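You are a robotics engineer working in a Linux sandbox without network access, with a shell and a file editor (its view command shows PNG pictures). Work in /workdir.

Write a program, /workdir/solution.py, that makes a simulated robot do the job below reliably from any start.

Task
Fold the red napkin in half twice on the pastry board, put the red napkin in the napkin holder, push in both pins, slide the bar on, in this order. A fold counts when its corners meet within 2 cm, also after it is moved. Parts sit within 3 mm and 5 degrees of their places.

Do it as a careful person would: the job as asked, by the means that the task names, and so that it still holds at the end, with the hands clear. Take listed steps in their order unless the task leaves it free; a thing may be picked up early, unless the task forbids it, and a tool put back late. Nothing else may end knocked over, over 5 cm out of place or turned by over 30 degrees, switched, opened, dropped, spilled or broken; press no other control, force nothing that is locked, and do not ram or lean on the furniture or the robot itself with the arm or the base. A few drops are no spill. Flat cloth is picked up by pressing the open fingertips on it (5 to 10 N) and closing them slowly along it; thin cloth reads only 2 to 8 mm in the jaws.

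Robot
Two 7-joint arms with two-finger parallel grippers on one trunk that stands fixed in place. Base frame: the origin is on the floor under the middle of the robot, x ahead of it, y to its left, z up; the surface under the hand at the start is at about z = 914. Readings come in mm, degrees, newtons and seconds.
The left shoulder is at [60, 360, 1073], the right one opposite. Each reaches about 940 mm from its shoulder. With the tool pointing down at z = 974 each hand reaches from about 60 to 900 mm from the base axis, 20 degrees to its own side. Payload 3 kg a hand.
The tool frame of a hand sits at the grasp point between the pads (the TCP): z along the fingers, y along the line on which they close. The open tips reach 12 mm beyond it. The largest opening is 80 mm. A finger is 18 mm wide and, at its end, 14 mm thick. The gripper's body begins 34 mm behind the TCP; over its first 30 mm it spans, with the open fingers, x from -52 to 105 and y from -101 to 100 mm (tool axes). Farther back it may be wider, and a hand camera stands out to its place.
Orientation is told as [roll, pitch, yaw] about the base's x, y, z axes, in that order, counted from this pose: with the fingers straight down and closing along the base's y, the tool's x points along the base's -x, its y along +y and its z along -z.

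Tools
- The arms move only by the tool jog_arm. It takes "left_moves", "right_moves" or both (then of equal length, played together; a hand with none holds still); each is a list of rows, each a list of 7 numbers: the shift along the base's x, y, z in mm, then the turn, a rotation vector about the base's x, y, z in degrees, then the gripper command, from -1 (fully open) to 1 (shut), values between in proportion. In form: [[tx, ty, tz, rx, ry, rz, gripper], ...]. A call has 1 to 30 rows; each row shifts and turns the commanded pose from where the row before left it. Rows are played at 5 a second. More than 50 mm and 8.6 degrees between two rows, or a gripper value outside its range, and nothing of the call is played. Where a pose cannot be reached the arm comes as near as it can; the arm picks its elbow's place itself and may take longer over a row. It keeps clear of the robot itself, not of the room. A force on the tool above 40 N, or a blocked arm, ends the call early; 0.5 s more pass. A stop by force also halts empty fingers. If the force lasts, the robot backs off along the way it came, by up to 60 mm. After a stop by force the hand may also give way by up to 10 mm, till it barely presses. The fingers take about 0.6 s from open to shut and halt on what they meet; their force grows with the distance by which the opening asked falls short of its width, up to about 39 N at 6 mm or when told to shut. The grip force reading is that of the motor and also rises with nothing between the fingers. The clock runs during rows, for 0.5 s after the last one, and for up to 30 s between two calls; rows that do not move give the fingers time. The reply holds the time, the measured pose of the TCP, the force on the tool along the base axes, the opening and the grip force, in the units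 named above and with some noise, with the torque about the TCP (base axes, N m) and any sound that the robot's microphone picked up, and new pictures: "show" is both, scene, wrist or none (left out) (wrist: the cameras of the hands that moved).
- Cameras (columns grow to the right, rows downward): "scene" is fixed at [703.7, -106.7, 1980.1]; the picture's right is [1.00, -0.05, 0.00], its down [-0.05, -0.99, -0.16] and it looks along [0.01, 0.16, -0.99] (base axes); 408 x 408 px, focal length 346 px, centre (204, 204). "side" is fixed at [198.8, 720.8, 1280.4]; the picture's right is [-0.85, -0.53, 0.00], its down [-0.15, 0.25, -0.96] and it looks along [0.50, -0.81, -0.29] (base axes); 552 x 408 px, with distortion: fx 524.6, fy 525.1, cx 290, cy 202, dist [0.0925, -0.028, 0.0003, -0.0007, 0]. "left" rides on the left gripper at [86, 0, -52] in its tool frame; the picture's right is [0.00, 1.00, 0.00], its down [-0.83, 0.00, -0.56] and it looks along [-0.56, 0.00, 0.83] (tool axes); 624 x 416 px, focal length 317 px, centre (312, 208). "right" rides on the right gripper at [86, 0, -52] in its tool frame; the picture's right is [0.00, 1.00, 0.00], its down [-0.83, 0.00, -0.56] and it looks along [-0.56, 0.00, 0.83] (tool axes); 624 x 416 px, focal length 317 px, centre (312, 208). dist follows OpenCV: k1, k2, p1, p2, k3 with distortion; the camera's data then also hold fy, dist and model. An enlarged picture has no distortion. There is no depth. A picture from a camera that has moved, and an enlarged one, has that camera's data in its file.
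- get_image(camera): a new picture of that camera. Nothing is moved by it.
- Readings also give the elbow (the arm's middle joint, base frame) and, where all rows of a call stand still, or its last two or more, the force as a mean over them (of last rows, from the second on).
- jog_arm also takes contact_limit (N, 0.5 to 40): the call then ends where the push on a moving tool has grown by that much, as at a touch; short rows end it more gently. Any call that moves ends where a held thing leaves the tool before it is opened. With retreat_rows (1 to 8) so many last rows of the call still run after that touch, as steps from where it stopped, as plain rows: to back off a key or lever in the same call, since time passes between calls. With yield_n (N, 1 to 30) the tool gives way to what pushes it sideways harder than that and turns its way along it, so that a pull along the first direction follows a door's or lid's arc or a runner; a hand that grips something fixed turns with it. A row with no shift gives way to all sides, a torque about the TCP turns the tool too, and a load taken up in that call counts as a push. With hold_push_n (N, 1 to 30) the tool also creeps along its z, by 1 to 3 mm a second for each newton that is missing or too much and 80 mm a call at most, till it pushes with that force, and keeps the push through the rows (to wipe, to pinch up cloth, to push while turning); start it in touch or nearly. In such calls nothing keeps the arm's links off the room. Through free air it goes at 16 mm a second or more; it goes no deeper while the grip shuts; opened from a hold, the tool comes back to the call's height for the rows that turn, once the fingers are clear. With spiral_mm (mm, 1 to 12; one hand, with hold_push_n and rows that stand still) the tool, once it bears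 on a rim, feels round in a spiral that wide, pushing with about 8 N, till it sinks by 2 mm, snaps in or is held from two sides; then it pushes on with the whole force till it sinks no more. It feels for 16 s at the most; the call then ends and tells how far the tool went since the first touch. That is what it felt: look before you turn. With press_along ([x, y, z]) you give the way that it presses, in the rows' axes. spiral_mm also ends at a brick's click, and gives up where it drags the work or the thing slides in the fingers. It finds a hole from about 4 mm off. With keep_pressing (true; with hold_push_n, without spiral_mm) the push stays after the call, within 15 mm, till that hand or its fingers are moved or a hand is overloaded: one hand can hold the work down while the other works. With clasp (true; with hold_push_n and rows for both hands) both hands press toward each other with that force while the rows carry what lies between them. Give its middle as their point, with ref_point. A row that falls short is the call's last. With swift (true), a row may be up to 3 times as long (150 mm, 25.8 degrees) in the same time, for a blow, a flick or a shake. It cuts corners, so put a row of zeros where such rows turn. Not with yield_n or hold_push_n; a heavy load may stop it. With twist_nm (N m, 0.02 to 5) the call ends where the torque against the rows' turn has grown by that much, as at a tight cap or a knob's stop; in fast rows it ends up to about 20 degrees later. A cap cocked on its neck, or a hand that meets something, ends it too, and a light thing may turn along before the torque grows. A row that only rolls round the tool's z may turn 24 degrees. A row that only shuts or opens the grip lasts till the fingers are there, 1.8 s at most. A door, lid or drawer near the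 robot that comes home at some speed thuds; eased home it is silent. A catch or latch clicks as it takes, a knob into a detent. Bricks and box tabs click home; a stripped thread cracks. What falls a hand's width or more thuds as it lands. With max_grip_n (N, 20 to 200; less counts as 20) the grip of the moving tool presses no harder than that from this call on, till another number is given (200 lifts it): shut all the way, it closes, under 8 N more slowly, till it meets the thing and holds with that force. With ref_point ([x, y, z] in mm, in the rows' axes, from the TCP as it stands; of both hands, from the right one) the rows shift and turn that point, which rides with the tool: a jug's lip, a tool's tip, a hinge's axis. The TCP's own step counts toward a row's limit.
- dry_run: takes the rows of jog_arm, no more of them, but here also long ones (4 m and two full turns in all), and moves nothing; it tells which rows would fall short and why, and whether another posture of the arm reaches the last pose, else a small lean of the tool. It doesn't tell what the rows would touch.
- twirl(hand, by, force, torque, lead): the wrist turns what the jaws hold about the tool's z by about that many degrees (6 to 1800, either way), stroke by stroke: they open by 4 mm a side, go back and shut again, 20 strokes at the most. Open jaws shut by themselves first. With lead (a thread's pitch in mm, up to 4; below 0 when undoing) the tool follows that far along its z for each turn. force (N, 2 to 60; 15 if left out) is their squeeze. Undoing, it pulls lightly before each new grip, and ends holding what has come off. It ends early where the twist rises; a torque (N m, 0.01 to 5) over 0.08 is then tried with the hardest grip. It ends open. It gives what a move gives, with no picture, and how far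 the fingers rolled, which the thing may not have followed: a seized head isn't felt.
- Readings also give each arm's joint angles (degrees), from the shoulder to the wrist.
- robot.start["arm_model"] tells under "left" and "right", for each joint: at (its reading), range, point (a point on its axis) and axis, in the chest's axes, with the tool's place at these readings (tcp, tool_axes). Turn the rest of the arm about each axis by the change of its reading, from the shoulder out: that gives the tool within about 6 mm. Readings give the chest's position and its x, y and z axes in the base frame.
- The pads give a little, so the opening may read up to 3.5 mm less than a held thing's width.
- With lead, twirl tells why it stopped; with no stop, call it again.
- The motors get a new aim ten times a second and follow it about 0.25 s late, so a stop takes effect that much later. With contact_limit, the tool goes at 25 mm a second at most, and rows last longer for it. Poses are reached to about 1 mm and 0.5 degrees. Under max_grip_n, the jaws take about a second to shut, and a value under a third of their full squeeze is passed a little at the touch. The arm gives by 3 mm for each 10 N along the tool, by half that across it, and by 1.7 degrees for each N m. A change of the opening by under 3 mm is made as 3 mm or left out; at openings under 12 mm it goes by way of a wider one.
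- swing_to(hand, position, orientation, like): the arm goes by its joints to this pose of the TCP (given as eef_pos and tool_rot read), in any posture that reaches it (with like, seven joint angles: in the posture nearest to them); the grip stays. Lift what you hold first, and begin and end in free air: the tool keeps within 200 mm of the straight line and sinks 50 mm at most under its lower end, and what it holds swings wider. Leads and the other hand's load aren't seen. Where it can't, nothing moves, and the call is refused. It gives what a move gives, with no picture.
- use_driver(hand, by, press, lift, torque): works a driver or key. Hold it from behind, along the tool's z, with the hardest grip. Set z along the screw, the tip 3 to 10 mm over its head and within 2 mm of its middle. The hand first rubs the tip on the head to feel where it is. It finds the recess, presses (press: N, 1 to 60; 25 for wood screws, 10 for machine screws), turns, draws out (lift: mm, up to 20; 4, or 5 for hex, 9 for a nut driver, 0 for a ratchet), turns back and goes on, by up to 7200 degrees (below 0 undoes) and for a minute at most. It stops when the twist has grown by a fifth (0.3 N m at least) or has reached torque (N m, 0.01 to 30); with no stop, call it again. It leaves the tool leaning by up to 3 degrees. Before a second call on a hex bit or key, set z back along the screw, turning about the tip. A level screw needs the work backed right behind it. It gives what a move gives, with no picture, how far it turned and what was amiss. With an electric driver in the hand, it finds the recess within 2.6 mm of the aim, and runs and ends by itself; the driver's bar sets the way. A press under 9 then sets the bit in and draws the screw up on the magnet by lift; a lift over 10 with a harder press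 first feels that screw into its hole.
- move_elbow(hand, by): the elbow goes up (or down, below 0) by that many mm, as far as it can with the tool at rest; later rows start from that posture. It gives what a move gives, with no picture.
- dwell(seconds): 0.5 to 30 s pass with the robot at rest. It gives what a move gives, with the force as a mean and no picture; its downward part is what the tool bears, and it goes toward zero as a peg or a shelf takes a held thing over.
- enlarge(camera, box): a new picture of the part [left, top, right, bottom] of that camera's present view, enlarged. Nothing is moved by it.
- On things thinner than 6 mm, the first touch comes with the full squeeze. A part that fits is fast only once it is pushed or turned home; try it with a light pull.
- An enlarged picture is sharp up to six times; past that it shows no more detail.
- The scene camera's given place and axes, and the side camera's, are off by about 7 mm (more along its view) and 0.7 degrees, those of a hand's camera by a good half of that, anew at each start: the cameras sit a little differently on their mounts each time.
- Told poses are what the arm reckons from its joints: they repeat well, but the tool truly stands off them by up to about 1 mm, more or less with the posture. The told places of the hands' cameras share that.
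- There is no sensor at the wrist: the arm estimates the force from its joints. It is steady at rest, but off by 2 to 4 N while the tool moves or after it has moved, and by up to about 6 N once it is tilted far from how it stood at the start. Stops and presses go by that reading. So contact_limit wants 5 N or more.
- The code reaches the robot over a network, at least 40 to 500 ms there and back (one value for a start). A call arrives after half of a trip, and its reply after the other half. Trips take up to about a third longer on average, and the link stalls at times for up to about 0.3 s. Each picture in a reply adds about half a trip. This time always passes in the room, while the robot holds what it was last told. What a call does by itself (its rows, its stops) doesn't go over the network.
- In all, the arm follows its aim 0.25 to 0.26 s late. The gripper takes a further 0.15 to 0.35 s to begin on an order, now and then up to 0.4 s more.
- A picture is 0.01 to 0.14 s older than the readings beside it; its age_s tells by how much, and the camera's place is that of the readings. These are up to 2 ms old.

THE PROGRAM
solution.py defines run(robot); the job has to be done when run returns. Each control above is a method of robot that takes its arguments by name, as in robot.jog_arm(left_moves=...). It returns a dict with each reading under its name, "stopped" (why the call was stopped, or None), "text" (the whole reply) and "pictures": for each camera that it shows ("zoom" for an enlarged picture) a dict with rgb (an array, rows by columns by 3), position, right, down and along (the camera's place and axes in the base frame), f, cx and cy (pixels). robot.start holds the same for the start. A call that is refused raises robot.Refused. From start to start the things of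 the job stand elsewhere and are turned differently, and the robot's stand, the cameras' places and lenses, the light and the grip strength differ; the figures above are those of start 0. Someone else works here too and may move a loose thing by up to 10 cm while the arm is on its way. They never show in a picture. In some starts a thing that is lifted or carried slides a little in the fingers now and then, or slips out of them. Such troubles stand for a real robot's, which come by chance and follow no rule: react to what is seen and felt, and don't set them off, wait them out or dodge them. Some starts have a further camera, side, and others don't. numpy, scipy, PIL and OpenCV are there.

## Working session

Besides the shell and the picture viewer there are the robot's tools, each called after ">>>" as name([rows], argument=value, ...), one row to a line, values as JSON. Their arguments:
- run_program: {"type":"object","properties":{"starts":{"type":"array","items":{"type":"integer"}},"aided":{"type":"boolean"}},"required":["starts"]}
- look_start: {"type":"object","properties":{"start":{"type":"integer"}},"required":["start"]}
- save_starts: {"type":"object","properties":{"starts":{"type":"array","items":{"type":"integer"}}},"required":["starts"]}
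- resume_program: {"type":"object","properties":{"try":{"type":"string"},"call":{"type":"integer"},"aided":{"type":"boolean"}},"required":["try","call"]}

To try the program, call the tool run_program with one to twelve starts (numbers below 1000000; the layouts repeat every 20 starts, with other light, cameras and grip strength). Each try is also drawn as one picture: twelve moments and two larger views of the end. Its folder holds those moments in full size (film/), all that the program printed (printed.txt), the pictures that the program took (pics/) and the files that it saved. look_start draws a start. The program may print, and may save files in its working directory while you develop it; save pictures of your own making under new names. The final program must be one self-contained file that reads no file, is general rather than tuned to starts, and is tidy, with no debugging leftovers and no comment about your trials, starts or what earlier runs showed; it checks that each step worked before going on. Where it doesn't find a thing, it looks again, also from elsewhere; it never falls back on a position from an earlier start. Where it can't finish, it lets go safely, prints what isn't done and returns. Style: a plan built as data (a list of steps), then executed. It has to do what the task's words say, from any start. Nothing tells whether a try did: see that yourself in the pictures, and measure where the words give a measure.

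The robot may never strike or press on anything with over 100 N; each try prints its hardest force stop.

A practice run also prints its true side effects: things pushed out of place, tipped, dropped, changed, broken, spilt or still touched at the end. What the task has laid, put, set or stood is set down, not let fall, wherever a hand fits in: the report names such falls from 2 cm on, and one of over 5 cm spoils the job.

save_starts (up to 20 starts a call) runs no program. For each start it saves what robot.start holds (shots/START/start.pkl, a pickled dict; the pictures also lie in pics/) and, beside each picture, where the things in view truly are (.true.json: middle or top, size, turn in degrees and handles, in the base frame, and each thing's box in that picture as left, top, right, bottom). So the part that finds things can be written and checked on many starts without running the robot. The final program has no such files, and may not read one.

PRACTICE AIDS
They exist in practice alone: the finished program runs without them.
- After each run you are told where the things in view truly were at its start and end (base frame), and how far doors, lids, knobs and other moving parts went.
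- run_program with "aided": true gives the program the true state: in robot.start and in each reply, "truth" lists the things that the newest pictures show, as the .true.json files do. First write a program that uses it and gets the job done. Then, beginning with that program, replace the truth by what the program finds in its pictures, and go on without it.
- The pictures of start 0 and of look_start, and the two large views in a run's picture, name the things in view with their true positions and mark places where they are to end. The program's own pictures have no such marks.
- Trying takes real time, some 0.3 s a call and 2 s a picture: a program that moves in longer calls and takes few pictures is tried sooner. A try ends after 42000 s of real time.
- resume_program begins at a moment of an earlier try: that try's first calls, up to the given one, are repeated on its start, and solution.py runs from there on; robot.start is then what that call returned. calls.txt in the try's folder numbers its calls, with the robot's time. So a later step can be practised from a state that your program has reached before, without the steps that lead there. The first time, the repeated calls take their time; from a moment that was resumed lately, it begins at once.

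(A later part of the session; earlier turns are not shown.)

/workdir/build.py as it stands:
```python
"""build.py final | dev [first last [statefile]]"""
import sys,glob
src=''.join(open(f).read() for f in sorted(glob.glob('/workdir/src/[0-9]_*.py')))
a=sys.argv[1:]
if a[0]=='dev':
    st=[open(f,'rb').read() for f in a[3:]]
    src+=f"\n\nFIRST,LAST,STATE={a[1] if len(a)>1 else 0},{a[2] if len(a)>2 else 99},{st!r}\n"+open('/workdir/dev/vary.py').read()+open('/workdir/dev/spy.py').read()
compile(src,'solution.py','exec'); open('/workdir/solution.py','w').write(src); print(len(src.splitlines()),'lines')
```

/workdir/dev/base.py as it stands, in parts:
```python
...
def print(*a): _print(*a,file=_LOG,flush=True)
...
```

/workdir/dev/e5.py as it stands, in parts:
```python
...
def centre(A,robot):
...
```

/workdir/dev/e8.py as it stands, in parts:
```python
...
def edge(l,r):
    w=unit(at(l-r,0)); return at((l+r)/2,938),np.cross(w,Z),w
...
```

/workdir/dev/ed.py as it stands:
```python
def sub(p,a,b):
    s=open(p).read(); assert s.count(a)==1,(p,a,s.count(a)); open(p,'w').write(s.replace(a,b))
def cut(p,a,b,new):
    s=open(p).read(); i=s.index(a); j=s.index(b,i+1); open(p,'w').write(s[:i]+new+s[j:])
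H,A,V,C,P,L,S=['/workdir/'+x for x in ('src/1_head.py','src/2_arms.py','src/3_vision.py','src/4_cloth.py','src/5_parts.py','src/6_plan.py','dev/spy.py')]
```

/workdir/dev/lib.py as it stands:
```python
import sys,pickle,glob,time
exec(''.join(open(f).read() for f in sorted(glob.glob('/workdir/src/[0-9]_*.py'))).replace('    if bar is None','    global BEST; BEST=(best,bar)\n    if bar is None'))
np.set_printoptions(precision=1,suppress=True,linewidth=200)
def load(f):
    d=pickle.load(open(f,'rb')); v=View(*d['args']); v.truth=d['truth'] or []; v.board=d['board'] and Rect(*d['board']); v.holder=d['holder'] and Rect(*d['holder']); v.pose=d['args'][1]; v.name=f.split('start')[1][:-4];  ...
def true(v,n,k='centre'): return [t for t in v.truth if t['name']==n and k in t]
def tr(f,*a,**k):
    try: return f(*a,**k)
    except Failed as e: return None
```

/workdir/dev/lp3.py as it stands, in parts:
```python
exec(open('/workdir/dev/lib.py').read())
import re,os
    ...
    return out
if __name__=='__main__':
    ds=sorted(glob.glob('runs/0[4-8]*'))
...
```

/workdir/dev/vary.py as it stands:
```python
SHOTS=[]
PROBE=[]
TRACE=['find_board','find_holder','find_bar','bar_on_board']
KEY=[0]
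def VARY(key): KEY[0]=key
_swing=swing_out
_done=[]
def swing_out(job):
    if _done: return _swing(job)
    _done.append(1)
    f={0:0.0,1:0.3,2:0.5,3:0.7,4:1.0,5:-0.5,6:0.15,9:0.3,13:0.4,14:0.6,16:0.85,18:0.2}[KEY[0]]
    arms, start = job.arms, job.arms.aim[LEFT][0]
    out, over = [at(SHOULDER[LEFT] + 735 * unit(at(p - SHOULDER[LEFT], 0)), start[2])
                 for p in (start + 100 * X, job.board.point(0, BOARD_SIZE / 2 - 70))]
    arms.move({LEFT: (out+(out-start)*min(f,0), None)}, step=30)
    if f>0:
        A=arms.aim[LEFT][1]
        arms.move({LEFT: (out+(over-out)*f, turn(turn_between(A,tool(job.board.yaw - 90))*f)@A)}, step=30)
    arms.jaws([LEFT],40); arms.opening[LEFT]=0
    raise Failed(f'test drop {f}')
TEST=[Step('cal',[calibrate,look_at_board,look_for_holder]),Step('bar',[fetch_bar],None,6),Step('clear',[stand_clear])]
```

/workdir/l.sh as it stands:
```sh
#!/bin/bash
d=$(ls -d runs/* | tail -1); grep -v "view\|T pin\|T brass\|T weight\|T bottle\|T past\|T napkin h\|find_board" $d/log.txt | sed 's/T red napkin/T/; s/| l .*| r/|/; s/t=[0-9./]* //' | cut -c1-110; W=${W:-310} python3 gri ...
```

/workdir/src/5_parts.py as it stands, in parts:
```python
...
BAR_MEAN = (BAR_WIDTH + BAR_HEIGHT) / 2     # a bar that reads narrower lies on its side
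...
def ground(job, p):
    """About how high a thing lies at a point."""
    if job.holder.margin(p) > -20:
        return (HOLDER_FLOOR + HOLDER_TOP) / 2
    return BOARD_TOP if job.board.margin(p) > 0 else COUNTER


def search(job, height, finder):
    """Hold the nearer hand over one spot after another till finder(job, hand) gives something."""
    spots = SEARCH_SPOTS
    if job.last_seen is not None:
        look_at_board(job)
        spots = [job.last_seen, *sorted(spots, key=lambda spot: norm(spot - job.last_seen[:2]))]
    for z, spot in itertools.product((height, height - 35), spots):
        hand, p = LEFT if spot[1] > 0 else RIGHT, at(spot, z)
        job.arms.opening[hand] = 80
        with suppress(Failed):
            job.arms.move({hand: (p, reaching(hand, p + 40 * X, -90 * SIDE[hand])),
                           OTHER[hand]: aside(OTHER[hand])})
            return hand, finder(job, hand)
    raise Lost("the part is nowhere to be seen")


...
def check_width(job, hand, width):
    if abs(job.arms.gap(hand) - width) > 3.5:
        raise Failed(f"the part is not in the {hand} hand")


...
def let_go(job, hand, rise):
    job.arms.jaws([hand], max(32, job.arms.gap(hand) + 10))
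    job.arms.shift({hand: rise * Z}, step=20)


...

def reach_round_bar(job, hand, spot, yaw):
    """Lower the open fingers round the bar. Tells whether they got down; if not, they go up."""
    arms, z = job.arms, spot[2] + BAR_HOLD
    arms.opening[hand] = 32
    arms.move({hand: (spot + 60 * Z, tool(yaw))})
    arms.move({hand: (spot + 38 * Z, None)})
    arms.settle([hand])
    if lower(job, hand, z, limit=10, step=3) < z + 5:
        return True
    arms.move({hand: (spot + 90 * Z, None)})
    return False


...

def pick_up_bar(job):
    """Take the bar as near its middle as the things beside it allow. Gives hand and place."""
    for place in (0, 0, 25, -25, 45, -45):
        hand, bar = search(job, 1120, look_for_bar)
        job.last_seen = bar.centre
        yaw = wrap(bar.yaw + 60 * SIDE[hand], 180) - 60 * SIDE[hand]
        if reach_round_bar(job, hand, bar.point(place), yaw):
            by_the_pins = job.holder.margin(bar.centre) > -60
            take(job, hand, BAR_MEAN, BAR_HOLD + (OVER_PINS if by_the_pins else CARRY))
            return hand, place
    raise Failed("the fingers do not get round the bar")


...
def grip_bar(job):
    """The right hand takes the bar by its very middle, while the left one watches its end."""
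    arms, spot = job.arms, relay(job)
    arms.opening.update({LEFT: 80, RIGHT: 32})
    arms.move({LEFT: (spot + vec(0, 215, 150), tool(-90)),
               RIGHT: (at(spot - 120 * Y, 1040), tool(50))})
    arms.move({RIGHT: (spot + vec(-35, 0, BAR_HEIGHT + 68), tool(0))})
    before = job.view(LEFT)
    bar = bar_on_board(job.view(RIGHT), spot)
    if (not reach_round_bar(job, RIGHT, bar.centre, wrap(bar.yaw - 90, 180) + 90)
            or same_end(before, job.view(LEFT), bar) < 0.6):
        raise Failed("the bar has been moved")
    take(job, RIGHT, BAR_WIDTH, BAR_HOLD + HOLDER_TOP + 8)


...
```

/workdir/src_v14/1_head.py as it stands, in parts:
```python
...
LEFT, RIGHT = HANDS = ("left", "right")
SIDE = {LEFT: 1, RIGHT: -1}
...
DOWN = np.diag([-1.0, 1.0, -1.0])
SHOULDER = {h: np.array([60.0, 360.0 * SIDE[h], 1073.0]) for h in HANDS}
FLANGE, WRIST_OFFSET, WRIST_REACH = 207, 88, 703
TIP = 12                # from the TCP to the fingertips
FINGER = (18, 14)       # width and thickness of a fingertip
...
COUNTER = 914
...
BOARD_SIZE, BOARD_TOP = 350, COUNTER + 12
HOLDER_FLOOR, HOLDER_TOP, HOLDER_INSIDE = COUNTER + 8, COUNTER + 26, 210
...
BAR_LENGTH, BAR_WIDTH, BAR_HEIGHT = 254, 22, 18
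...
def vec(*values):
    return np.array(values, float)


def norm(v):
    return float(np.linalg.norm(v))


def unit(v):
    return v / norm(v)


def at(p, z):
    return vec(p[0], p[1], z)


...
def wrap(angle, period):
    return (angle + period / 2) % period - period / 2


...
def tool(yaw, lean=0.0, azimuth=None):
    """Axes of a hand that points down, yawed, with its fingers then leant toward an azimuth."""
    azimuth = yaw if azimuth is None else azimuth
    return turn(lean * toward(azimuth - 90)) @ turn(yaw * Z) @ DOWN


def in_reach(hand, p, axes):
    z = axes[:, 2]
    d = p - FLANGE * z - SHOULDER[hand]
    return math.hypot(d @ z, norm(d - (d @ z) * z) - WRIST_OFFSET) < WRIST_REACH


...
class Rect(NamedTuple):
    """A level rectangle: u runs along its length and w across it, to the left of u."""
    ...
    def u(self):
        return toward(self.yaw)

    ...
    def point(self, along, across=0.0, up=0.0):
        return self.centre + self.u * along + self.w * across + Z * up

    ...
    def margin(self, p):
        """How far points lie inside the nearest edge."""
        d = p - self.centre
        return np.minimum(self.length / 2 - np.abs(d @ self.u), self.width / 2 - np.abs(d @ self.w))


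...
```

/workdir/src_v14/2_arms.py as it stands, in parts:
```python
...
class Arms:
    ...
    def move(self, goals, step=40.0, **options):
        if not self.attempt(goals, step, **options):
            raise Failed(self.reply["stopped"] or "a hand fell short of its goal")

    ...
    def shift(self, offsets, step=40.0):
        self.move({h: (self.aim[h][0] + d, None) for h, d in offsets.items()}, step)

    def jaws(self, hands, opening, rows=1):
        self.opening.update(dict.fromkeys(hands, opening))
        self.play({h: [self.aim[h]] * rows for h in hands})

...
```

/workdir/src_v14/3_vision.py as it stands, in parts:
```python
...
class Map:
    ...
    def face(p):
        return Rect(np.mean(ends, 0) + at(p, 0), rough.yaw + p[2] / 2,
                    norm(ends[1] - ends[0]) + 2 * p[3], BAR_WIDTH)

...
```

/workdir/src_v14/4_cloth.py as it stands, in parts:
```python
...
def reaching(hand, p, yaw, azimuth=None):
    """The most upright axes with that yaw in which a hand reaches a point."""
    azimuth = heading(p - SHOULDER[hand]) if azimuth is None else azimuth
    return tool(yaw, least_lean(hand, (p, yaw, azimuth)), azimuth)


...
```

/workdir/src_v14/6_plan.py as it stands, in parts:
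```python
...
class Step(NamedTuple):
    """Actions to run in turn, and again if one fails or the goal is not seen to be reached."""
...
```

```bash
cd /workdir && for s in 0 4 14 3 2 16; do echo -n "$s: "; awk '/FAIL fetch_bar/{f=1} f&&/view v/{v=$2} f&&/find_bar/{printf "%s:%s ", v, ($1=="=")?"ok":"no"}' runs/084_start$s/log.txt | sed 's/_fetch_bar//g' | cut -c1-200; echo; done; sed -n '/^def bar_likeness/,/^def bar_on_board/p' src/3_vision.py; F=""; for s in 0 4 14 3; do F="$F $(awk -v d=runs/084_start$s '/FAIL fetch_bar/{f=1} f&&/view v/{v=$2} f&&/find_bar/{print d"/"v".png"; if(++n==2) exit}' runs/084_start$s/log.txt)"; done; W=400 python3 grid.py v/g.png 4 $F
```

```text
0: v043_l:no v045_r:no v047_l:no v049_l:no v051_r:no v053_l:ok v055_l:ok v065_l:ok v067_l:ok v077_l:no v079_l:ok v081_l:ok v091_l:no v093_l:ok v095_l:ok v105_l:no v107_l:ok v109_l:ok v119_l:no v121_l:ok 

4: v046_l:no v048_l:no v050_r:ok v052_r:ok v065_l:no v067_l:no v069_l:no v071_l:ok v073_l:ok 

14: v046_r:ok v048_r:ok v050_r:ok v060_l:ok v062_l:ok 

3: v070_l:no v072_r:no v074_l:no v076_l:no v078_r:no v080_l:ok v082_l:ok 

2: v077_l:ok v079_l:ok 

16: v037_l:ok v039_l:ok v049_l:ok v051_l:ok v061_l:ok v063_l:ok v080_l:no v082_r:ok v084_r:ok 

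def bar_likeness(view, face):
    """How well a level rectangle passes for the bar's top: grey, smooth and sharply edged."""
    top = Map([view], face._replace(length=face.length + 15, width=face.width + 13))
    red, yellow, _ = np.median(top.tones[11:-10, 30:-30], (0, 1))
    if top.seen.mean() < 0.85 or red > 0.12 or yellow > 0.2:
        return 0.0
    across = np.linalg.norm(cv2.blur(top.tones[2:] - top.tones[:-2], (21, 1)), axis=2)[:, 15:-15]
    sides = np.percentile(across, 20, axis=1)
    ends = steps_along(top.tones[9:-8])
    edges = [sides[2:10].max(), sides[-10:-2].max(), ends[2:11].max(), ends[-11:-2].max()]
    marks = ends[30:-30].max() / 3 + np.median(across[12:-12], 1).max()
    return float(np.prod(np.minimum(edges, 0.3)) ** 0.25 / (marks + 0.01))


def steps_along(strip):
    """How much a strip's tones change at each place along it."""
    profile = strip.mean(0)
    return np.linalg.norm(profile[2:] - profile[:-2], axis=1)


def faces_by_holes(top):
    """Places for the bar's top that have a dark spot at each hole, and how dark these are."""
    darkness = cv2.filter2D(top.light, -1, ring_kernel(1, (0, 4.5, -1), (6, 9, 1)))
    darkness *= morph(top.seen, cv2.MORPH_ERODE, 11) & (cv2.blur(top.red, (15, 15)) < 0.2)
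    cells = peaks(darkness, 0.2, 50)
    holes = zip(top.points[cells], np.clip(darkness[cells] / 0.6, 0.5, 1))
    for (a, dark_a), (b, dark_b) in itertools.combinations(holes, 2):
        scale = norm(a - b) / PIN_SPACING
        if abs(scale - 1) < 0.04:
            face = Rect((a + b) / 2, wrap(heading(b - a), 180), BAR_LENGTH * scale, BAR_WIDTH)
            yield face, math.sqrt(dark_a * dark_b)


def faces_by_edges(view, top):
    """Places for the bar's top beside long straight edges; on its side it shows no holes."""
    grey = np.uint8(np.clip(160 + 100 * (top.light - 2 * top.yellow), 0, 255))
    lines = cv2.createLineSegmentDetector().detect(grey)[0]
    for line in [] if lines is None else lines.reshape(-1, 2, 2):
        a, b = [top.points[0, 0] + at(cell, 0) for cell in line]
        edge = Rect((a + b) / 2, wrap(heading(b - a), 180), norm(b - a))
        for side in (-10, 10) if edge.length > 70 else ():
            strip = Rect(edge.point(0, side), edge.yaw, 2 * BAR_LENGTH, 12)
            spans = sliding_window_view(steps_along(Map([view], strip).tones), BAR_LENGTH + 9)
            ends = np.minimum(spans[:, :9].max(1), spans[:, -9:].max(1))
            along = np.argmax(ends / (spans[:, 25:-25].max(1) + 0.01)) + 5 - BAR_LENGTH / 2
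            yield Rect(strip.point(along), strip.yaw, BAR_LENGTH, 20), 0.5


def find_bar(view, ground, expected=None):
    """The bar's underside. ground(point) tells the height of what it would lie on there."""
    best, bar = 1.45, None
    for level in (COUNTER, BOARD_TOP, HOLDER_TOP):
        top = Map([view], worktop(level + BAR_HEIGHT))
        for face, weight in [*faces_by_holes(top), *faces_by_edges(view, top)]:
            middle = view.eye + (face.centre - view.eye) * BAR_LENGTH / face.length - BAR_HEIGHT * Z
            if abs(middle[2] - ground(middle)) < 11:
                as_expected = expected is not None and norm(middle - expected) < 15
                score = bar_likeness(view, face) * weight * (1.5 if as_expected else 1)
                if score > best:
                    best, bar = score, Rect(middle, face.yaw, BAR_LENGTH, BAR_WIDTH)
    if bar is None:
        raise Failed("the bar is not in view")
    return bar


def bar_on_board(view, expected):
```

View /workdir/v/g.png

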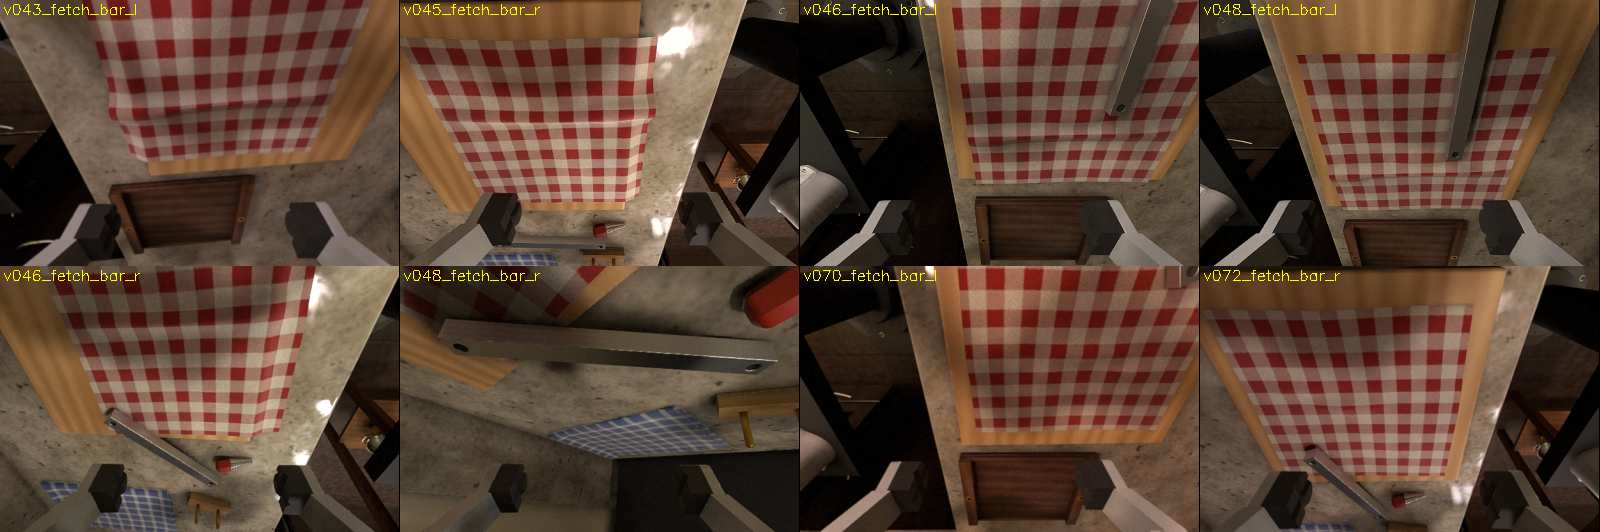

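```bash
cd /workdir && python3 - <<'E'
exec(open('dev/ed.py').read())
sub(P,"def reach_round_bar(job, hand, spot, yaw):","def reach_round_bar(job, hand, spot, axes):")
sub(P,"arms.move({hand: (spot + 60 * Z, tool(yaw))})","arms.move({hand: (spot + 60 * Z, axes)})")
sub(P,"reach_round_bar(job, RIGHT, bar.centre, wrap(bar.yaw - 90, 180) + 90)","reach_round_bar(job, RIGHT, bar.centre, tool(wrap(bar.yaw - 90, 180) + 90))")
sub(P,'''def pick_up_bar(job):
''','''def draw_bar_in(job, hand, bar, yaw):
    """Slide the bar by its nearer end till an upright hand reaches its middle."""
    way = at(SHOULDER[hand] - bar.centre, 0)
    spot = bar.point(100 * bar.u @ unit(way))
    if reach_round_bar(job, hand, spot, reaching(hand, spot + 60 * Z, yaw)):
        job.arms.jaws([hand], 0)
        check_width(job, hand, BAR_MEAN)
        job.arms.shift({hand: unit(way) * (norm(way) - UPRIGHT_REACH + 15)}, step=8)
        let_go(job, hand, 60)


def pick_up_bar(job):
''')
sub(P,'''        if reach_round_bar(job, hand, bar.point(place), yaw):
''','''        if norm((bar.point(place) - SHOULDER[hand])[:2]) > UPRIGHT_REACH:
            if bar.centre[1] * SIDE[hand] > 0:
                draw_bar_in(job, hand, bar, yaw)
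        elif reach_round_bar(job, hand, bar.point(place), tool(yaw)):
''')
sub(P,'''    arms, start = job.arms, job.arms.aim[LEFT][0]
    out, over = [at(SHOULDER[LEFT] + 735 * unit(at(p - SHOULDER[LEFT], 0)), start[2])
''','''    arms, start, radius = job.arms, job.arms.aim[LEFT][0], UPRIGHT_REACH - 45
    out, over = [at(SHOULDER[LEFT] + radius * unit(at(p - SHOULDER[LEFT], 0)), start[2])
''')
sub(H,"TIP = 12  ","UPRIGHT_REACH = 778     # from the shoulder to an upright hand just over the counter, level\nTIP = 12  ")
E
sed -n 25,33p src/1_head.py; python3 - <<'E'
exec(open('/workdir/dev/lib.py').read())
print([ (r,in_reach(LEFT,vec(60+r,360,974),DOWN)) for r in (775,778,781,784)])
t=open('/workdir/dev/vary.py').read()
t=t.replace("if _done: return _swing(job)","if _done or KEY[0] in FAR: return _swing(job)").replace("arms.jaws([LEFT],40); arms.opening[LEFT]=0","arms.jaws([LEFT],40); arms.shift({LEFT:30*Z}); arms.jaws([LEFT],0)")
t=t.replace("TEST=[Step('cal',[calibrate,look_at_board,look_for_holder])","""FAR={0:885,13:905,12:870}
def push_far(job):
    if KEY[0] not in FAR: return
    hand,bar=search(job,1120,look_for_bar); yaw=wrap(bar.yaw+60,180)-60
    spot=bar.point(-105*bar.u[0]); by=(FAR[KEY[0]]-bar.centre[0])*X
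    reach_round_bar(job,hand,spot,reaching(hand,spot+by+60*Z,yaw)); job.arms.jaws([hand],0)
    job.arms.shift({hand:by},step=10); let_go(job,hand,70)
TEST=[Step('cal',[calibrate,look_at_board,look_for_holder,push_far])""")
open('/workdir/dev/vary.py','w').write(t)
E
python3 build.py dev
```

```text
# The robot.
DOWN = np.diag([-1.0, 1.0, -1.0])
SHOULDER = {h: np.array([60.0, 360.0 * SIDE[h], 1073.0]) for h in HANDS}
FLANGE, WRIST_OFFSET, WRIST_REACH = 207, 88, 703
UPRIGHT_REACH = 778     # from the shoulder to an upright hand just over the counter, level
TIP = 12                # from the TCP to the fingertips
FINGER = (18, 14)       # width and thickness of a fingertip
STIFFNESS = 2.3         # N for each mm that a hand is told to go into a surface
EMPTY_GAP = 0.9         # shut jaws that read less hold nothing
[(775, True), (778, True), (781, True), (784, False)]
1552 lines
```

>>> run_program(starts=[0,13,12,4,14,3], aided=true)

```text
start 0: the program ran to its end; ended at 830 s after 595 calls; force stops 0; side effects: none; picture: runs/085_start0/film.png
truly, at the start (base frame, mm): red napkin middle [755.0, 17.0, 927.0], its own corners [[606.0, 157.0, 915.0], [612.0, -124.0, 915.0], [905.0, -128.0, 927.0], [900.0, 166.0, 927.0]], 97% lying open; pastry board top [809.0, 14.0, 926.0], turned -89.0 degrees; napkin holder top [690.0, -300.0, 922.0], turned 0.0 degrees; weight bar middle [666.0, 314.0, 923.0], turned -3.0 degrees; brass pin middle [647.0, 370.0, 946.0], turned -92.0 degrees; brass pin middle [697.0, 368.0, 946.0], turned -92.0 degrees; bottle stopper middle [661.0, 253.0, 924.0], turned -174.0 degrees; pin block middle [672.0, 369.0, 924.0], turned -2.0 degrees; napkin holder middle [690.0, -300.0, 927.0], turned 0.0 degrees
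truly, at the end (base frame, mm): red napkin middle [755.0, 17.0, 927.0], its own corners [[606.0, 157.0, 915.0], [612.0, -124.0, 915.0], [905.0, -128.0, 927.0], [900.0, 166.0, 927.0]], 97% lying open; pastry board top [809.0, 14.0, 926.0], turned -89.0 degrees; napkin holder top [690.0, -300.0, 922.0], turned 0.0 degrees; weight bar middle [886.0, 314.0, 923.0], turned -3.0 degrees; brass pin middle [803.0, 368.0, 946.0], turned -99.0 degrees; brass pin middle [852.0, 362.0, 946.0], turned -97.0 degrees; pin block middle [828.0, 365.0, 924.0], turned -7.0 degrees; bottle stopper middle [661.0, 253.0, 924.0], turned -174.0 degrees; napkin holder middle [690.0, -300.0, 927.0], turned 0.0 degrees; tea towel middle [960.0, 501.0, 917.0], its own corners [[793.0, 615.0, 915.0], [795.0, 611.0, 917.0], [802.0, 612.0, 918.0], [806.0, 611.0, 920.0]], 27% lying open; towel drawer middle [737.0, 172.0, 787.0], slid to 0.0 (shut 0.0, open 380.0); pastry board middle [809.0, 14.0, 920.0], turned -89.0 degrees; cutlery drawer middle [736.0, -255.0, 786.0], slid to 0.0 (shut 0.0, open 380.0)
truly, parts that move: cutlery drawer slides from 0 (shut) to 380 (open) mm: 0 at the start, 0 to 0 on the way, 0 at the end; towel drawer slides from 0 (shut) to 380 (open) mm: 0 at the start, 0 to 0 on the way, 0 at the end; wrap drawer slides from 0 (shut) to 380 (open) mm: 0 at the start, 0 to 0 on the way, 0 at the end
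bar: the fingers do not get round the bar
bar: the fingers do not get round the bar
bar: the fingers do not get round the bar
bar: the fingers do not get round the bar
bar: the fingers do not get round the bar
bar: the fingers do not get round the bar
Not done: bar; clear

start 13: the program ran to its end; ended at 106 s after 64 calls; force stops 0; side effects: none; picture: runs/085_start13/film.png
truly, at the start (base frame, mm): red napkin middle [744.0, -12.0, 928.0], its own corners [[596.0, 133.0, 927.0], [593.0, -148.0, 927.0], [889.0, -161.0, 927.0], [894.0, 132.0, 927.0]], 99% lying open; pastry board top [763.0, -20.0, 926.0], turned -87.0 degrees; napkin holder top [690.0, -350.0, 922.0], turned 0.0 degrees; weight bar middle [701.0, 270.0, 923.0], turned 5.0 degrees; brass pin middle [646.0, 379.0, 946.0], turned -100.0 degrees; brass pin middle [696.0, 371.0, 946.0], turned -100.0 degrees; napkin holder middle [690.0, -350.0, 927.0], turned 0.0 degrees; bottle stopper middle [661.0, 203.0, 924.0], turned -174.0 degrees; pin block middle [671.0, 375.0, 924.0], turned -10.0 degrees; pastry board middle [763.0, -20.0, 920.0], turned -87.0 degrees; cutlery drawer middle [736.0, -305.0, 786.0], slid to 0.0 (shut 0.0, open 380.0)
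truly, at the end (base frame, mm): red napkin middle [744.0, -14.0, 927.0], its own corners [[597.0, 133.0, 927.0], [596.0, -158.0, 927.0], [892.0, -163.0, 927.0], [894.0, 132.0, 927.0]], 100% lying open; pastry board top [763.0, -20.0, 926.0], turned -87.0 degrees; napkin holder top [690.0, -350.0, 922.0], turned 0.0 degrees; weight bar middle [658.0, -27.0, 936.0], turned -87.0 degrees; brass pin middle [646.0, 379.0, 946.0], turned -100.0 degrees; brass pin middle [696.0, 371.0, 946.0], turned -100.0 degrees; pin block middle [671.0, 375.0, 924.0], turned -10.0 degrees; napkin holder middle [690.0, -350.0, 927.0], turned 0.0 degrees; bottle stopper middle [661.0, 203.0, 924.0], turned -174.0 degrees; cutlery drawer middle [736.0, -305.0, 786.0], slid to 0.0 (shut 0.0, open 380.0); wrap drawer middle [740.0, 477.0, 789.0], slid to 0.0 (shut 0.0, open 380.0); pastry board middle [763.0, -20.0, 920.0], turned -87.0 degrees; towel drawer middle [737.0, 122.0, 787.0], slid to 0.0 (shut 0.0, open 380.0); tea towel middle [960.0, 451.0, 917.0], its own corners [[793.0, 565.0, 915.0], [795.0, 561.0, 917.0], [802.0, 562.0, 918.0], [807.0, 562.0, 920.0]], 27% lying open
truly, parts that move: cutlery drawer slides from 0 (shut) to 380 (open) mm: 0 at the start, 0 to 0 on the way, 0 at the end; towel drawer slides from 0 (shut) to 380 (open) mm: 0 at the start, 0 to 0 on the way, 0 at the end; wrap drawer slides from 0 (shut) to 380 (open) mm: 0 at the start, 0 to 0 on the way, 0 at the end
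Done.

start 12: the program ran to its end; ended at 112 s after 73 calls; force stops 0; side effects: none; picture: runs/085_start12/film.png
truly, at the start (base frame, mm): red napkin middle [731.0, 40.0, 927.0], its own corners [[583.0, 181.0, 915.0], [587.0, -100.0, 915.0], [880.0, -105.0, 927.0], [877.0, 189.0, 927.0]], 97% lying open; pastry board top [786.0, 19.0, 926.0], turned -88.0 degrees; napkin holder top [690.0, -300.0, 922.0], turned 0.0 degrees; weight bar middle [778.0, 369.0, 923.0], turned -91.0 degrees; brass pin middle [672.0, 322.0, 946.0], turned -58.0 degrees; brass pin middle [714.0, 348.0, 946.0], turned -58.0 degrees; napkin holder middle [690.0, -300.0, 927.0], turned 0.0 degrees; bottle stopper middle [661.0, 253.0, 924.0], turned -174.0 degrees; pin block middle [693.0, 335.0, 924.0], turned 32.0 degrees; pastry board middle [786.0, 19.0, 920.0], turned -88.0 degrees; cutlery drawer middle [736.0, -255.0, 786.0], slid to 0.0 (shut 0.0, open 380.0)
truly, at the end (base frame, mm): red napkin middle [731.0, 38.0, 926.0], its own corners [[583.0, 181.0, 915.0], [590.0, -110.0, 915.0], [883.0, -107.0, 927.0], [877.0, 189.0, 927.0]], 99% lying open; pastry board top [786.0, 19.0, 926.0], turned -88.0 degrees; napkin holder top [690.0, -300.0, 922.0], turned 0.0 degrees; weight bar middle [681.0, 14.0, 936.0], turned -88.0 degrees; brass pin middle [672.0, 322.0, 946.0], turned -58.0 degrees; brass pin middle [715.0, 348.0, 946.0], turned -65.0 degrees; pin block middle [693.0, 335.0, 924.0], turned 32.0 degrees; napkin holder middle [690.0, -300.0, 927.0], turned 0.0 degrees; bottle stopper middle [661.0, 253.0, 924.0], turned -174.0 degrees; pastry board middle [786.0, 19.0, 920.0], turned -88.0 degrees
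truly, parts that move: cutlery drawer slides from 0 (shut) to 380 (open) mm: 0 at the start, 0 to 0 on the way, 0 at the end; towel drawer slides from 0 (shut) to 380 (open) mm: 0 at the start, 0 to 0 on the way, 0 at the end; wrap drawer slides from 0 (shut) to 380 (open) mm: 0 at the start, 0 to 0 on the way, 0 at the end
Done.

start 4: the program ran to its end; ended at 98 s after 60 calls; force stops 0; side effects: none; picture: runs/085_start4/film.png
truly, at the start (base frame, mm): red napkin middle [714.0, 8.0, 928.0], its own corners [[561.0, 148.0, 927.0], [568.0, -133.0, 927.0], [864.0, -136.0, 926.0], [859.0, 158.0, 927.0]], 98% lying open; pastry board top [716.0, 43.0, 926.0], turned -91.0 degrees; napkin holder top [690.0, -300.0, 922.0], turned 0.0 degrees; weight bar middle [689.0, 304.0, 923.0], turned 2.0 degrees; brass pin middle [613.0, 409.0, 946.0], turned -127.0 degrees; brass pin middle [654.0, 379.0, 946.0], turned -127.0 degrees; bottle stopper middle [661.0, 253.0, 924.0], turned -174.0 degrees; pin block middle [634.0, 394.0, 924.0], turned -37.0 degrees; napkin holder middle [690.0, -300.0, 927.0], turned 0.0 degrees; pastry board middle [716.0, 43.0, 920.0], turned -91.0 degrees
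truly, at the end (base frame, mm): red napkin middle [714.0, 9.0, 927.0], its own corners [[568.0, 155.0, 927.0], [570.0, -139.0, 927.0], [865.0, -136.0, 926.0], [858.0, 159.0, 927.0]], 99% lying open; pastry board top [716.0, 43.0, 926.0], turned -91.0 degrees; napkin holder top [690.0, -300.0, 922.0], turned 0.0 degrees; weight bar middle [611.0, 42.0, 936.0], turned -90.0 degrees; brass pin middle [613.0, 409.0, 946.0], turned -127.0 degrees; brass pin middle [654.0, 379.0, 946.0], turned -127.0 degrees; pin block middle [634.0, 394.0, 924.0], turned -37.0 degrees; napkin holder middle [690.0, -300.0, 927.0], turned 0.0 degrees; bottle stopper middle [661.0, 253.0, 924.0], turned -174.0 degrees; cutlery drawer middle [736.0, -255.0, 786.0], slid to 0.0 (shut 0.0, open 380.0); pastry board middle [716.0, 43.0, 920.0], turned -91.0 degrees; towel drawer middle [737.0, 172.0, 787.0], slid to 0.0 (shut 0.0, open 380.0); wrap drawer middle [740.0, 527.0, 789.0], slid to 0.0 (shut 0.0, open 380.0); tea towel middle [960.0, 501.0, 917.0], its own corners [[793.0, 615.0, 915.0], [795.0, 611.0, 917.0], [802.0, 612.0, 918.0], [807.0, 612.0, 920.0]], 27% lying open
truly, parts that move: cutlery drawer slides from 0 (shut) to 380 (open) mm: 0 at the start, 0 to 0 on the way, 0 at the end; towel drawer slides from 0 (shut) to 380 (open) mm: 0 at the start, 0 to 0 on the way, 0 at the end; wrap drawer slides from 0 (shut) to 380 (open) mm: 0 at the start, 0 to 0 on the way, 0 at the end
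bar: test drop 1.0
Done.

start 14: the program ran to its end; ended at 150 s after 94 calls; force stops 0; side effects: none; picture: runs/085_start14/film.png
truly, at the start (base frame, mm): red napkin middle [747.0, -16.0, 926.0], its own corners [[592.0, 119.0, 915.0], [615.0, -165.0, 915.0], [903.0, -152.0, 927.0], [886.0, 140.0, 927.0]], 96% lying open; pastry board top [817.0, -31.0, 926.0], turned -89.0 degrees; napkin holder top [690.0, -350.0, 922.0], turned 0.0 degrees; weight bar middle [666.0, 273.0, 923.0], turned 1.0 degrees; brass pin middle [682.0, 367.0, 946.0], turned -108.0 degrees; brass pin middle [730.0, 351.0, 946.0], turned -108.0 degrees; bottle stopper middle [661.0, 203.0, 924.0], turned -174.0 degrees; pin block middle [706.0, 359.0, 924.0], turned -18.0 degrees; napkin holder middle [690.0, -350.0, 927.0], turned 0.0 degrees; pastry board middle [817.0, -31.0, 920.0], turned -89.0 degrees
truly, at the end (base frame, mm): red napkin middle [748.0, -18.0, 925.0], its own corners [[592.0, 119.0, 915.0], [616.0, -173.0, 915.0], [906.0, -155.0, 927.0], [886.0, 140.0, 927.0]], 99% lying open; pastry board top [817.0, -31.0, 926.0], turned -89.0 degrees; napkin holder top [690.0, -350.0, 922.0], turned 0.0 degrees; weight bar middle [711.0, -33.0, 936.0], turned -89.0 degrees; brass pin middle [682.0, 367.0, 946.0], turned -108.0 degrees; brass pin middle [730.0, 351.0, 946.0], turned -108.0 degrees; napkin holder middle [690.0, -350.0, 927.0], turned 0.0 degrees; pin block middle [706.0, 359.0, 924.0], turned -18.0 degrees; bottle stopper middle [658.0, 202.0, 924.0], turned -180.0 degrees; cutlery drawer middle [736.0, -305.0, 786.0], slid to 0.0 (shut 0.0, open 380.0); wrap drawer middle [740.0, 477.0, 789.0], slid to 0.0 (shut 0.0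, open 380.0); towel drawer middle [737.0, 122.0, 787.0], slid to 0.0 (shut 0.0, open 380.0); pastry board middle [817.0, -31.0, 920.0], turned -89.0 degrees; tea towel middle [960.0, 451.0, 917.0], its own corners [[793.0, 565.0, 915.0], [795.0, 561.0, 917.0], [802.0, 562.0, 918.0], [807.0, 562.0, 920.0]], 27% lying open
truly, parts that move: cutlery drawer slides from 0 (shut) to 380 (open) mm: 0 at the start, 0 to 0 on the way, 0 at the end; towel drawer slides from 0 (shut) to 380 (open) mm: 0 at the start, 0 to 0 on the way, 0 at the end; wrap drawer slides from 0 (shut) to 380 (open) mm: 0 at the start, 0 to 0 on the way, 0 at the end
bar: test drop 0.6
bar: stopped in row 5 (left hand): the held thing left the tool; the commanded pose is now the measured one
Done.

start 3: the program ran to its end; ended at 260 s after 184 calls; force stops 0; side effects: none; picture: runs/085_start3/film.png
truly, at the start (base frame, mm): red napkin middle [757.0, 26.0, 928.0], its own corners [[609.0, 171.0, 927.0], [607.0, -110.0, 927.0], [902.0, -123.0, 927.0], [907.0, 171.0, 927.0]], 98% lying open; pastry board top [743.0, 17.0, 926.0], turned -89.0 degrees; napkin holder top [690.0, -300.0, 922.0], turned 0.0 degrees; weight bar middle [683.0, 328.0, 923.0], turned -3.0 degrees; brass pin middle [636.0, 402.0, 946.0], turned -103.0 degrees; brass pin middle [685.0, 391.0, 946.0], turned -103.0 degrees; napkin holder middle [690.0, -300.0, 927.0], turned 0.0 degrees; pastry board middle [743.0, 17.0, 920.0], turned -89.0 degrees; bottle stopper middle [661.0, 253.0, 924.0], turned -174.0 degrees; pin block middle [661.0, 397.0, 924.0], turned -13.0 degrees; cutlery drawer middle [736.0, -255.0, 786.0], slid to 0.0 (shut 0.0, open 380.0)
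truly, at the end (base frame, mm): red napkin middle [757.0, 26.0, 928.0], its own corners [[609.0, 171.0, 927.0], [607.0, -110.0, 927.0], [902.0, -123.0, 927.0], [907.0, 171.0, 927.0]], 98% lying open; pastry board top [743.0, 17.0, 926.0], turned -89.0 degrees; napkin holder top [690.0, -300.0, 922.0], turned 0.0 degrees; weight bar middle [808.0, 215.0, 935.0], turned -81.0 degrees; brass pin middle [636.0, 402.0, 946.0], turned -103.0 degrees; brass pin middle [685.0, 391.0, 946.0], turned -102.0 degrees; pin block middle [661.0, 397.0, 924.0], turned -13.0 degrees; bottle stopper middle [659.0, 252.0, 924.0], turned -177.0 degrees; napkin holder middle [690.0, -300.0, 927.0], turned 0.0 degrees; cutlery drawer middle [736.0, -255.0, 786.0], slid to 0.0 (shut 0.0, open 380.0); towel drawer middle [737.0, 172.0, 787.0], slid to 0.0 (shut 0.0, open 380.0); wrap drawer middle [740.0, 527.0, 789.0], slid to 0.0 (shut 0.0, open 380.0); pastry board middle [743.0, 17.0, 920.0], turned -89.0 degrees; tea towel middle [960.0, 501.0, 917.0], its own corners [[793.0, 615.0, 915.0], [795.0, 611.0, 917.0], [802.0, 612.0, 918.0], [807.0, 612.0, 920.0]], 27% lying open
truly, parts that move: cutlery drawer slides from 0 (shut) to 380 (open) mm: 0 at the start, 0 to 0 on the way, 0 at the end; towel drawer slides from 0 (shut) to 380 (open) mm: 0 at the start, 0 to 0 on the way, 0 at the end; wrap drawer slides from 0 (shut) to 380 (open) mm: 0 at the start, 0 to 0 on the way, 0 at the end
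bar: test drop 0.7
bar: the part is nowhere to be seen
Not done: bar; clear
```

```bash
cd /workdir && grep -n "ground" src/5_parts.py | grep -v "for ground\|, ground)\]" | head; for s in 3 14; do echo == $s; grep -n "T bottle\|T weight\|FAIL" runs/085_start$s/log.txt | cut -c1-110 | head -12; done; F=$(awk -v d=runs/085_start3 '/FAIL fetch_bar/{f=1} f&&/view v/{v=$2} f&&/find_bar/{print d"/"v".png"; if(++n==4) exit}' runs/085_start3/log.txt); W=400 python3 grid.py v/g.png 4 $F
```

```text
22:def ground(job, p):
125:            for p, q in itertools.product(*[upright_pins(view, ground) for view in views])
126:            if norm(p - q) < 7 and (job.board.margin(p) > 0) == (ground == BOARD_TOP)
246:    bar = find_bar(job.view(hand), partial(ground, job))
251:        guess, bar = bar, find_bar(job.view(hand), partial(ground, job), bar.centre)
== 3
4:      T weight bar 683,328,923 y-3.0 t0; 
6:      T bottle stopper 661,253,924 y-174.0 t81; 
88:FAIL fetch_bar Failed('test drop 0.7') 
95:      T weight bar 754,199,936 y-76.0 t89; 
96:      T bottle stopper 659,252,924 y-177.0 t81; 
98:      T weight bar 755,199,936 y-76.0 t89; 
102:      T weight bar 762,199,936 y-77.0 t89; 
104:    ? find_bar FAILED the bar is not in view
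106:      T weight bar 768,199,936 y-77.0 t89; 
108:    ? find_bar FAILED the bar is not in view
110:      T weight bar 779,199,936 y-78.0 t89; 
112:    ? find_bar FAILED the bar is not in view
== 14
4:      T weight bar 666,273,923 y1.0 t0; 
6:      T bottle stopper 661,203,924 y-174.0 t81; 
51:FAIL fetch_bar Failed('test drop 0.6') 
59:      T weight bar 782,175,932 y-48.0 t5; 
60:      T bottle stopper 660,203,924 y-174.0 t81; 
78:FAIL fetch_bar Failed('stopped in row 5 (left hand): the held thing left the tool; the commanded pose is no
85:      T weight bar 768,122,936 y-67.0 t0; 
86:      T bottle stopper 658,202,924 y-180.0 t81; 
92:    ? find_bar FAILED the bar is not in view
95:    ? find_bar FAILED the bar is not in view
98:    ? find_bar FAILED the bar is not in view
114:    ? find_bar FAILED the bar is not in view
```

View /workdir/v/g.png

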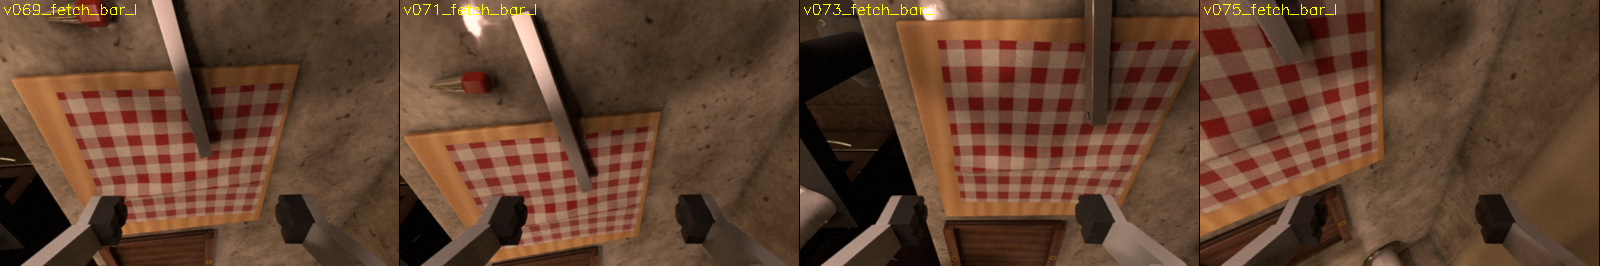

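```bash
cd /workdir && python3 - <<'E'
exec(open('dev/ed.py').read())
sub(P,'''    """About how high a thing lies at a point."""
''','''    """About how high the bar's middle lies at a point; near the board it may lean on the edge."""
''')
sub(P,"    return BOARD_TOP if job.board.margin(p) > 0 else COUNTER\n","    return np.interp(job.board.margin(p), [-110, 60], [COUNTER, BOARD_TOP])\n")
E
cat > dev/gb.py <<'E'
exec(open('/workdir/dev/lib.py').read())
from types import SimpleNamespace as NS
from multiprocessing import Pool
def old(job,p):
    if job.holder.margin(p) > -20: return (HOLDER_FLOOR + HOLDER_TOP) / 2
    return BOARD_TOP if job.board.margin(p) > 0 else COUNTER
def one(f):
    try: v=load(f)
    except Exception: return None
    if v.board is None or v.holder is None: return None
    T=true(v,'weight bar'); job=NS(board=v.board,holder=v.holder)
    r=[tr(find_bar,v,partial(g,job)) for g in (old,ground)]
    return f,[x and x.centre for x in r],np.array(T[0]['centre']) if T else None
if __name__=='__main__':
    fs=sorted(glob.glob('runs/08[045]_*/v*_fetch_bar_*.pkl')+glob.glob('runs/07[0-49]_*/v*_fetch_bar_*.pkl'))
    fs=[f for f in fs if '085_start0' not in f]
    with Pool(8) as Q: R=[x for x in Q.map(one,fs,chunksize=4) if x]
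    print(len(R),'old',sum(r[1][0] is not None for r in R),'new',sum(r[1][1] is not None for r in R))
    for f,(a,b),t in R:
        if (a is None)!=(b is None) or (a is not None and norm(a-b)>1): print(f[5:-4].replace('_fetch_bar',''),a,b,t)
E
OMP_NUM_THREADS=1 timeout 560 python3 dev/gb.py | head -40
```

```text
536 old 319 new 333
080_start437/v163_r None [551.7 -80.8 926. ] None
084_start0/v041_r None [550.7 -81.2 926. ] [795. 311. 923.]
084_start0/v075_r None [550.4 -81.1 926. ] [872. 290. 923.]
084_start3/v072_r None [762.3 219.6 926. ] [771. 206. 934.]
084_start3/v080_l [779.7 193.9 914. ] [768.9 208.2 926. ] [771. 206. 934.]
085_start14/v056_l None [777.5 104.2 914. ] [768. 122. 936.]
085_start14/v057_r [766.7 121.8 926. ] [768.6 140.9 914. ] [768. 122. 936.]
085_start14/v071_l None [775.6 107.9 914. ] [768. 122. 936.]
085_start3/v079_l None [833.6 164.  914. ] [813. 200. 936.]
085_start3/v083_l [836.9 192.1 917.7] [845.7 195.7 926. ] [842. 200. 936.]
085_start3/v085_l [840.  191.1 918.8] [850.2 195.  926. ] [847. 201. 936.]
085_start3/v099_l [874.4 193.8 914. ] [880.5 195.5 926. ] [877. 201. 936.]
085_start3/v115_l [880.9 194.6 914. ] [887.6 194.  926. ] [884. 202. 936.]
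085_start3/v130_l None [809.4 207.4 926. ] [808. 215. 935.]
085_start3/v138_l None [813.2 165.8 914. ] [808. 215. 935.]
085_start3/v140_l None [809.  210.7 926. ] [808. 215. 935.]
085_start3/v146_l None [808.9 199.6 926. ] [808. 215. 935.]
085_start3/v156_l None [809.9 206.1 926. ] [808. 215. 935.]
085_start3/v166_l None [813.  210.8 926. ] [808. 215. 935.]
085_start3/v168_l None [808.2 218.3 926. ] [808. 215. 935.]
```

```bash
cd /workdir && python3 - <<'E'
exec(open('dev/ed.py').read())
cut(P,"def ground(job, p):","def search(job",'''def ground(job, bar):
    """About how high the bar's middle lies, were it there. It may lean on the board's edge."""
    if job.holder.margin(bar.centre) > -20:
        return (HOLDER_FLOOR + HOLDER_TOP) / 2
    if job.board.margin(bar.centre) > 0:
        return BOARD_TOP
    leans = any(job.board.margin(bar.point(along)) > 10 for along in (-70, 70))
    return COUNTER + 7 if leans else COUNTER


''')
sub(V,"ground(point) tells the height of what it would lie on there.","ground(bar) tells at what height it would lie there.")
sub(V,'''            if abs(middle[2] - ground(middle)) < 11:
''','''            candidate = Rect(middle, face.yaw, BAR_LENGTH, BAR_WIDTH)
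            if abs(middle[2] - ground(candidate)) < 11:
''')
sub(V,"best, bar = score, Rect(middle, face.yaw, BAR_LENGTH, BAR_WIDTH)","best, bar = score, candidate")
E
sed -n 20,36p src/5_parts.py; sed -i 's/^def old(job,p):/def old(job,p):\n    p=p.centre/' dev/gb.py; OMP_NUM_THREADS=1 timeout 560 python3 dev/gb.py | head -24
```

```text
def ground(job, bar):
    """About how high the bar's middle lies, were it there. It may lean on the board's edge."""
    if job.holder.margin(bar.centre) > -20:
        return (HOLDER_FLOOR + HOLDER_TOP) / 2
    if job.board.margin(bar.centre) > 0:
        return BOARD_TOP
    leans = any(job.board.margin(bar.point(along)) > 10 for along in (-70, 70))
    return COUNTER + 7 if leans else COUNTER


def search(job, height, finder):
    """Hold the nearer hand over one spot after another till finder(job, hand) gives something."""
    spots = SEARCH_SPOTS
    if job.last_seen is not None:
        look_at_board(job)
536 old 319 new 326
084_start3/v072_r None [762.3 219.6 926. ] [771. 206. 934.]
084_start3/v080_l [779.7 193.9 914. ] [768.9 208.2 926. ] [771. 206. 934.]
085_start3/v083_l [836.9 192.1 917.7] [845.7 195.7 926. ] [842. 200. 936.]
085_start3/v085_l [840.  191.1 918.8] [850.2 195.  926. ] [847. 201. 936.]
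085_start3/v099_l [874.4 193.8 914. ] [880.5 195.5 926. ] [877. 201. 936.]
085_start3/v115_l [880.9 194.6 914. ] [887.6 194.  926. ] [884. 202. 936.]
085_start3/v130_l None [809.4 207.4 926. ] [808. 215. 935.]
085_start3/v140_l None [809.  210.7 926. ] [808. 215. 935.]
085_start3/v146_l None [808.9 199.6 926. ] [808. 215. 935.]
085_start3/v156_l None [809.9 206.1 926. ] [808. 215. 935.]
085_start3/v166_l None [813.  210.8 926. ] [808. 215. 935.]
085_start3/v168_l None [808.2 218.3 926. ] [808. 215. 935.]
```

```bash
cd /workdir && cp -r src src_v15 && python3 build.py final && awk 'length>100{print FILENAME": "FNR": "$0}' solution.py; sed -n '/^def draw_bar_in/,/^def grip_bar/p' solution.py
```

```text
1421 lines
def draw_bar_in(job, hand, bar, yaw):
    """Slide the bar by its nearer end till an upright hand reaches its middle."""
    way = at(SHOULDER[hand] - bar.centre, 0)
    spot = bar.point(100 * bar.u @ unit(way))
    if reach_round_bar(job, hand, spot, reaching(hand, spot + 60 * Z, yaw)):
        job.arms.jaws([hand], 0)
        check_width(job, hand, BAR_MEAN)
        job.arms.shift({hand: unit(way) * (norm(way) - UPRIGHT_REACH + 15)}, step=8)
        let_go(job, hand, 60)


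def pick_up_bar(job):
    """Take the bar as near its middle as the things beside it allow. Gives hand and place."""
    for place in (0, 0, 25, -25, 45, -45):
        hand, bar = search(job, 1120, look_for_bar)
        job.last_seen = bar.centre
        yaw = wrap(bar.yaw + 60 * SIDE[hand], 180) - 60 * SIDE[hand]
        if norm((bar.point(place) - SHOULDER[hand])[:2]) > UPRIGHT_REACH:
            if bar.centre[1] * SIDE[hand] > 0:
                draw_bar_in(job, hand, bar, yaw)
        elif reach_round_bar(job, hand, bar.point(place), tool(yaw)):
            by_the_pins = job.holder.margin(bar.centre) > -60
            take(job, hand, BAR_MEAN, BAR_HOLD + (OVER_PINS if by_the_pins else CARRY))
            return hand, place
    raise Failed("the fingers do not get round the bar")


def swing_out(job):
    """Draw the bar out along itself and swing it to the board, round what lies in between."""
    arms, start, radius = job.arms, job.arms.aim[LEFT][0], UPRIGHT_REACH - 45
    out, over = [at(SHOULDER[LEFT] + radius * unit(at(p - SHOULDER[LEFT], 0)), start[2])
                 for p in (start + 100 * X, job.board.point(0, BOARD_SIZE / 2 - 70))]
    arms.move({LEFT: (out, None)}, step=30)
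    arms.move({LEFT: (over, tool(job.board.yaw - 90))}, step=30)
    check_width(job, LEFT, BAR_MEAN)


def fetch_bar(job):
    """Lay the bar across the board, with its middle at the relay spot and its holes upright."""
    for _ in range(4):
        hand, place = pick_up_bar(job)
        flat = job.arms.gap(hand) > BAR_MEAN
        crosswise = abs(job.arms.aim[hand][1][0, 0]) > 0.7
        if hand == LEFT and crosswise and job.board.margin(job.last_seen) < -60:
            swing_out(job)
        set_on_board(job, hand)
        if not flat:
            tip_bar_over(job, hand)
        elif place == 0:
            return
    raise Failed("the bar stays on its side")


def grip_bar(job):
```

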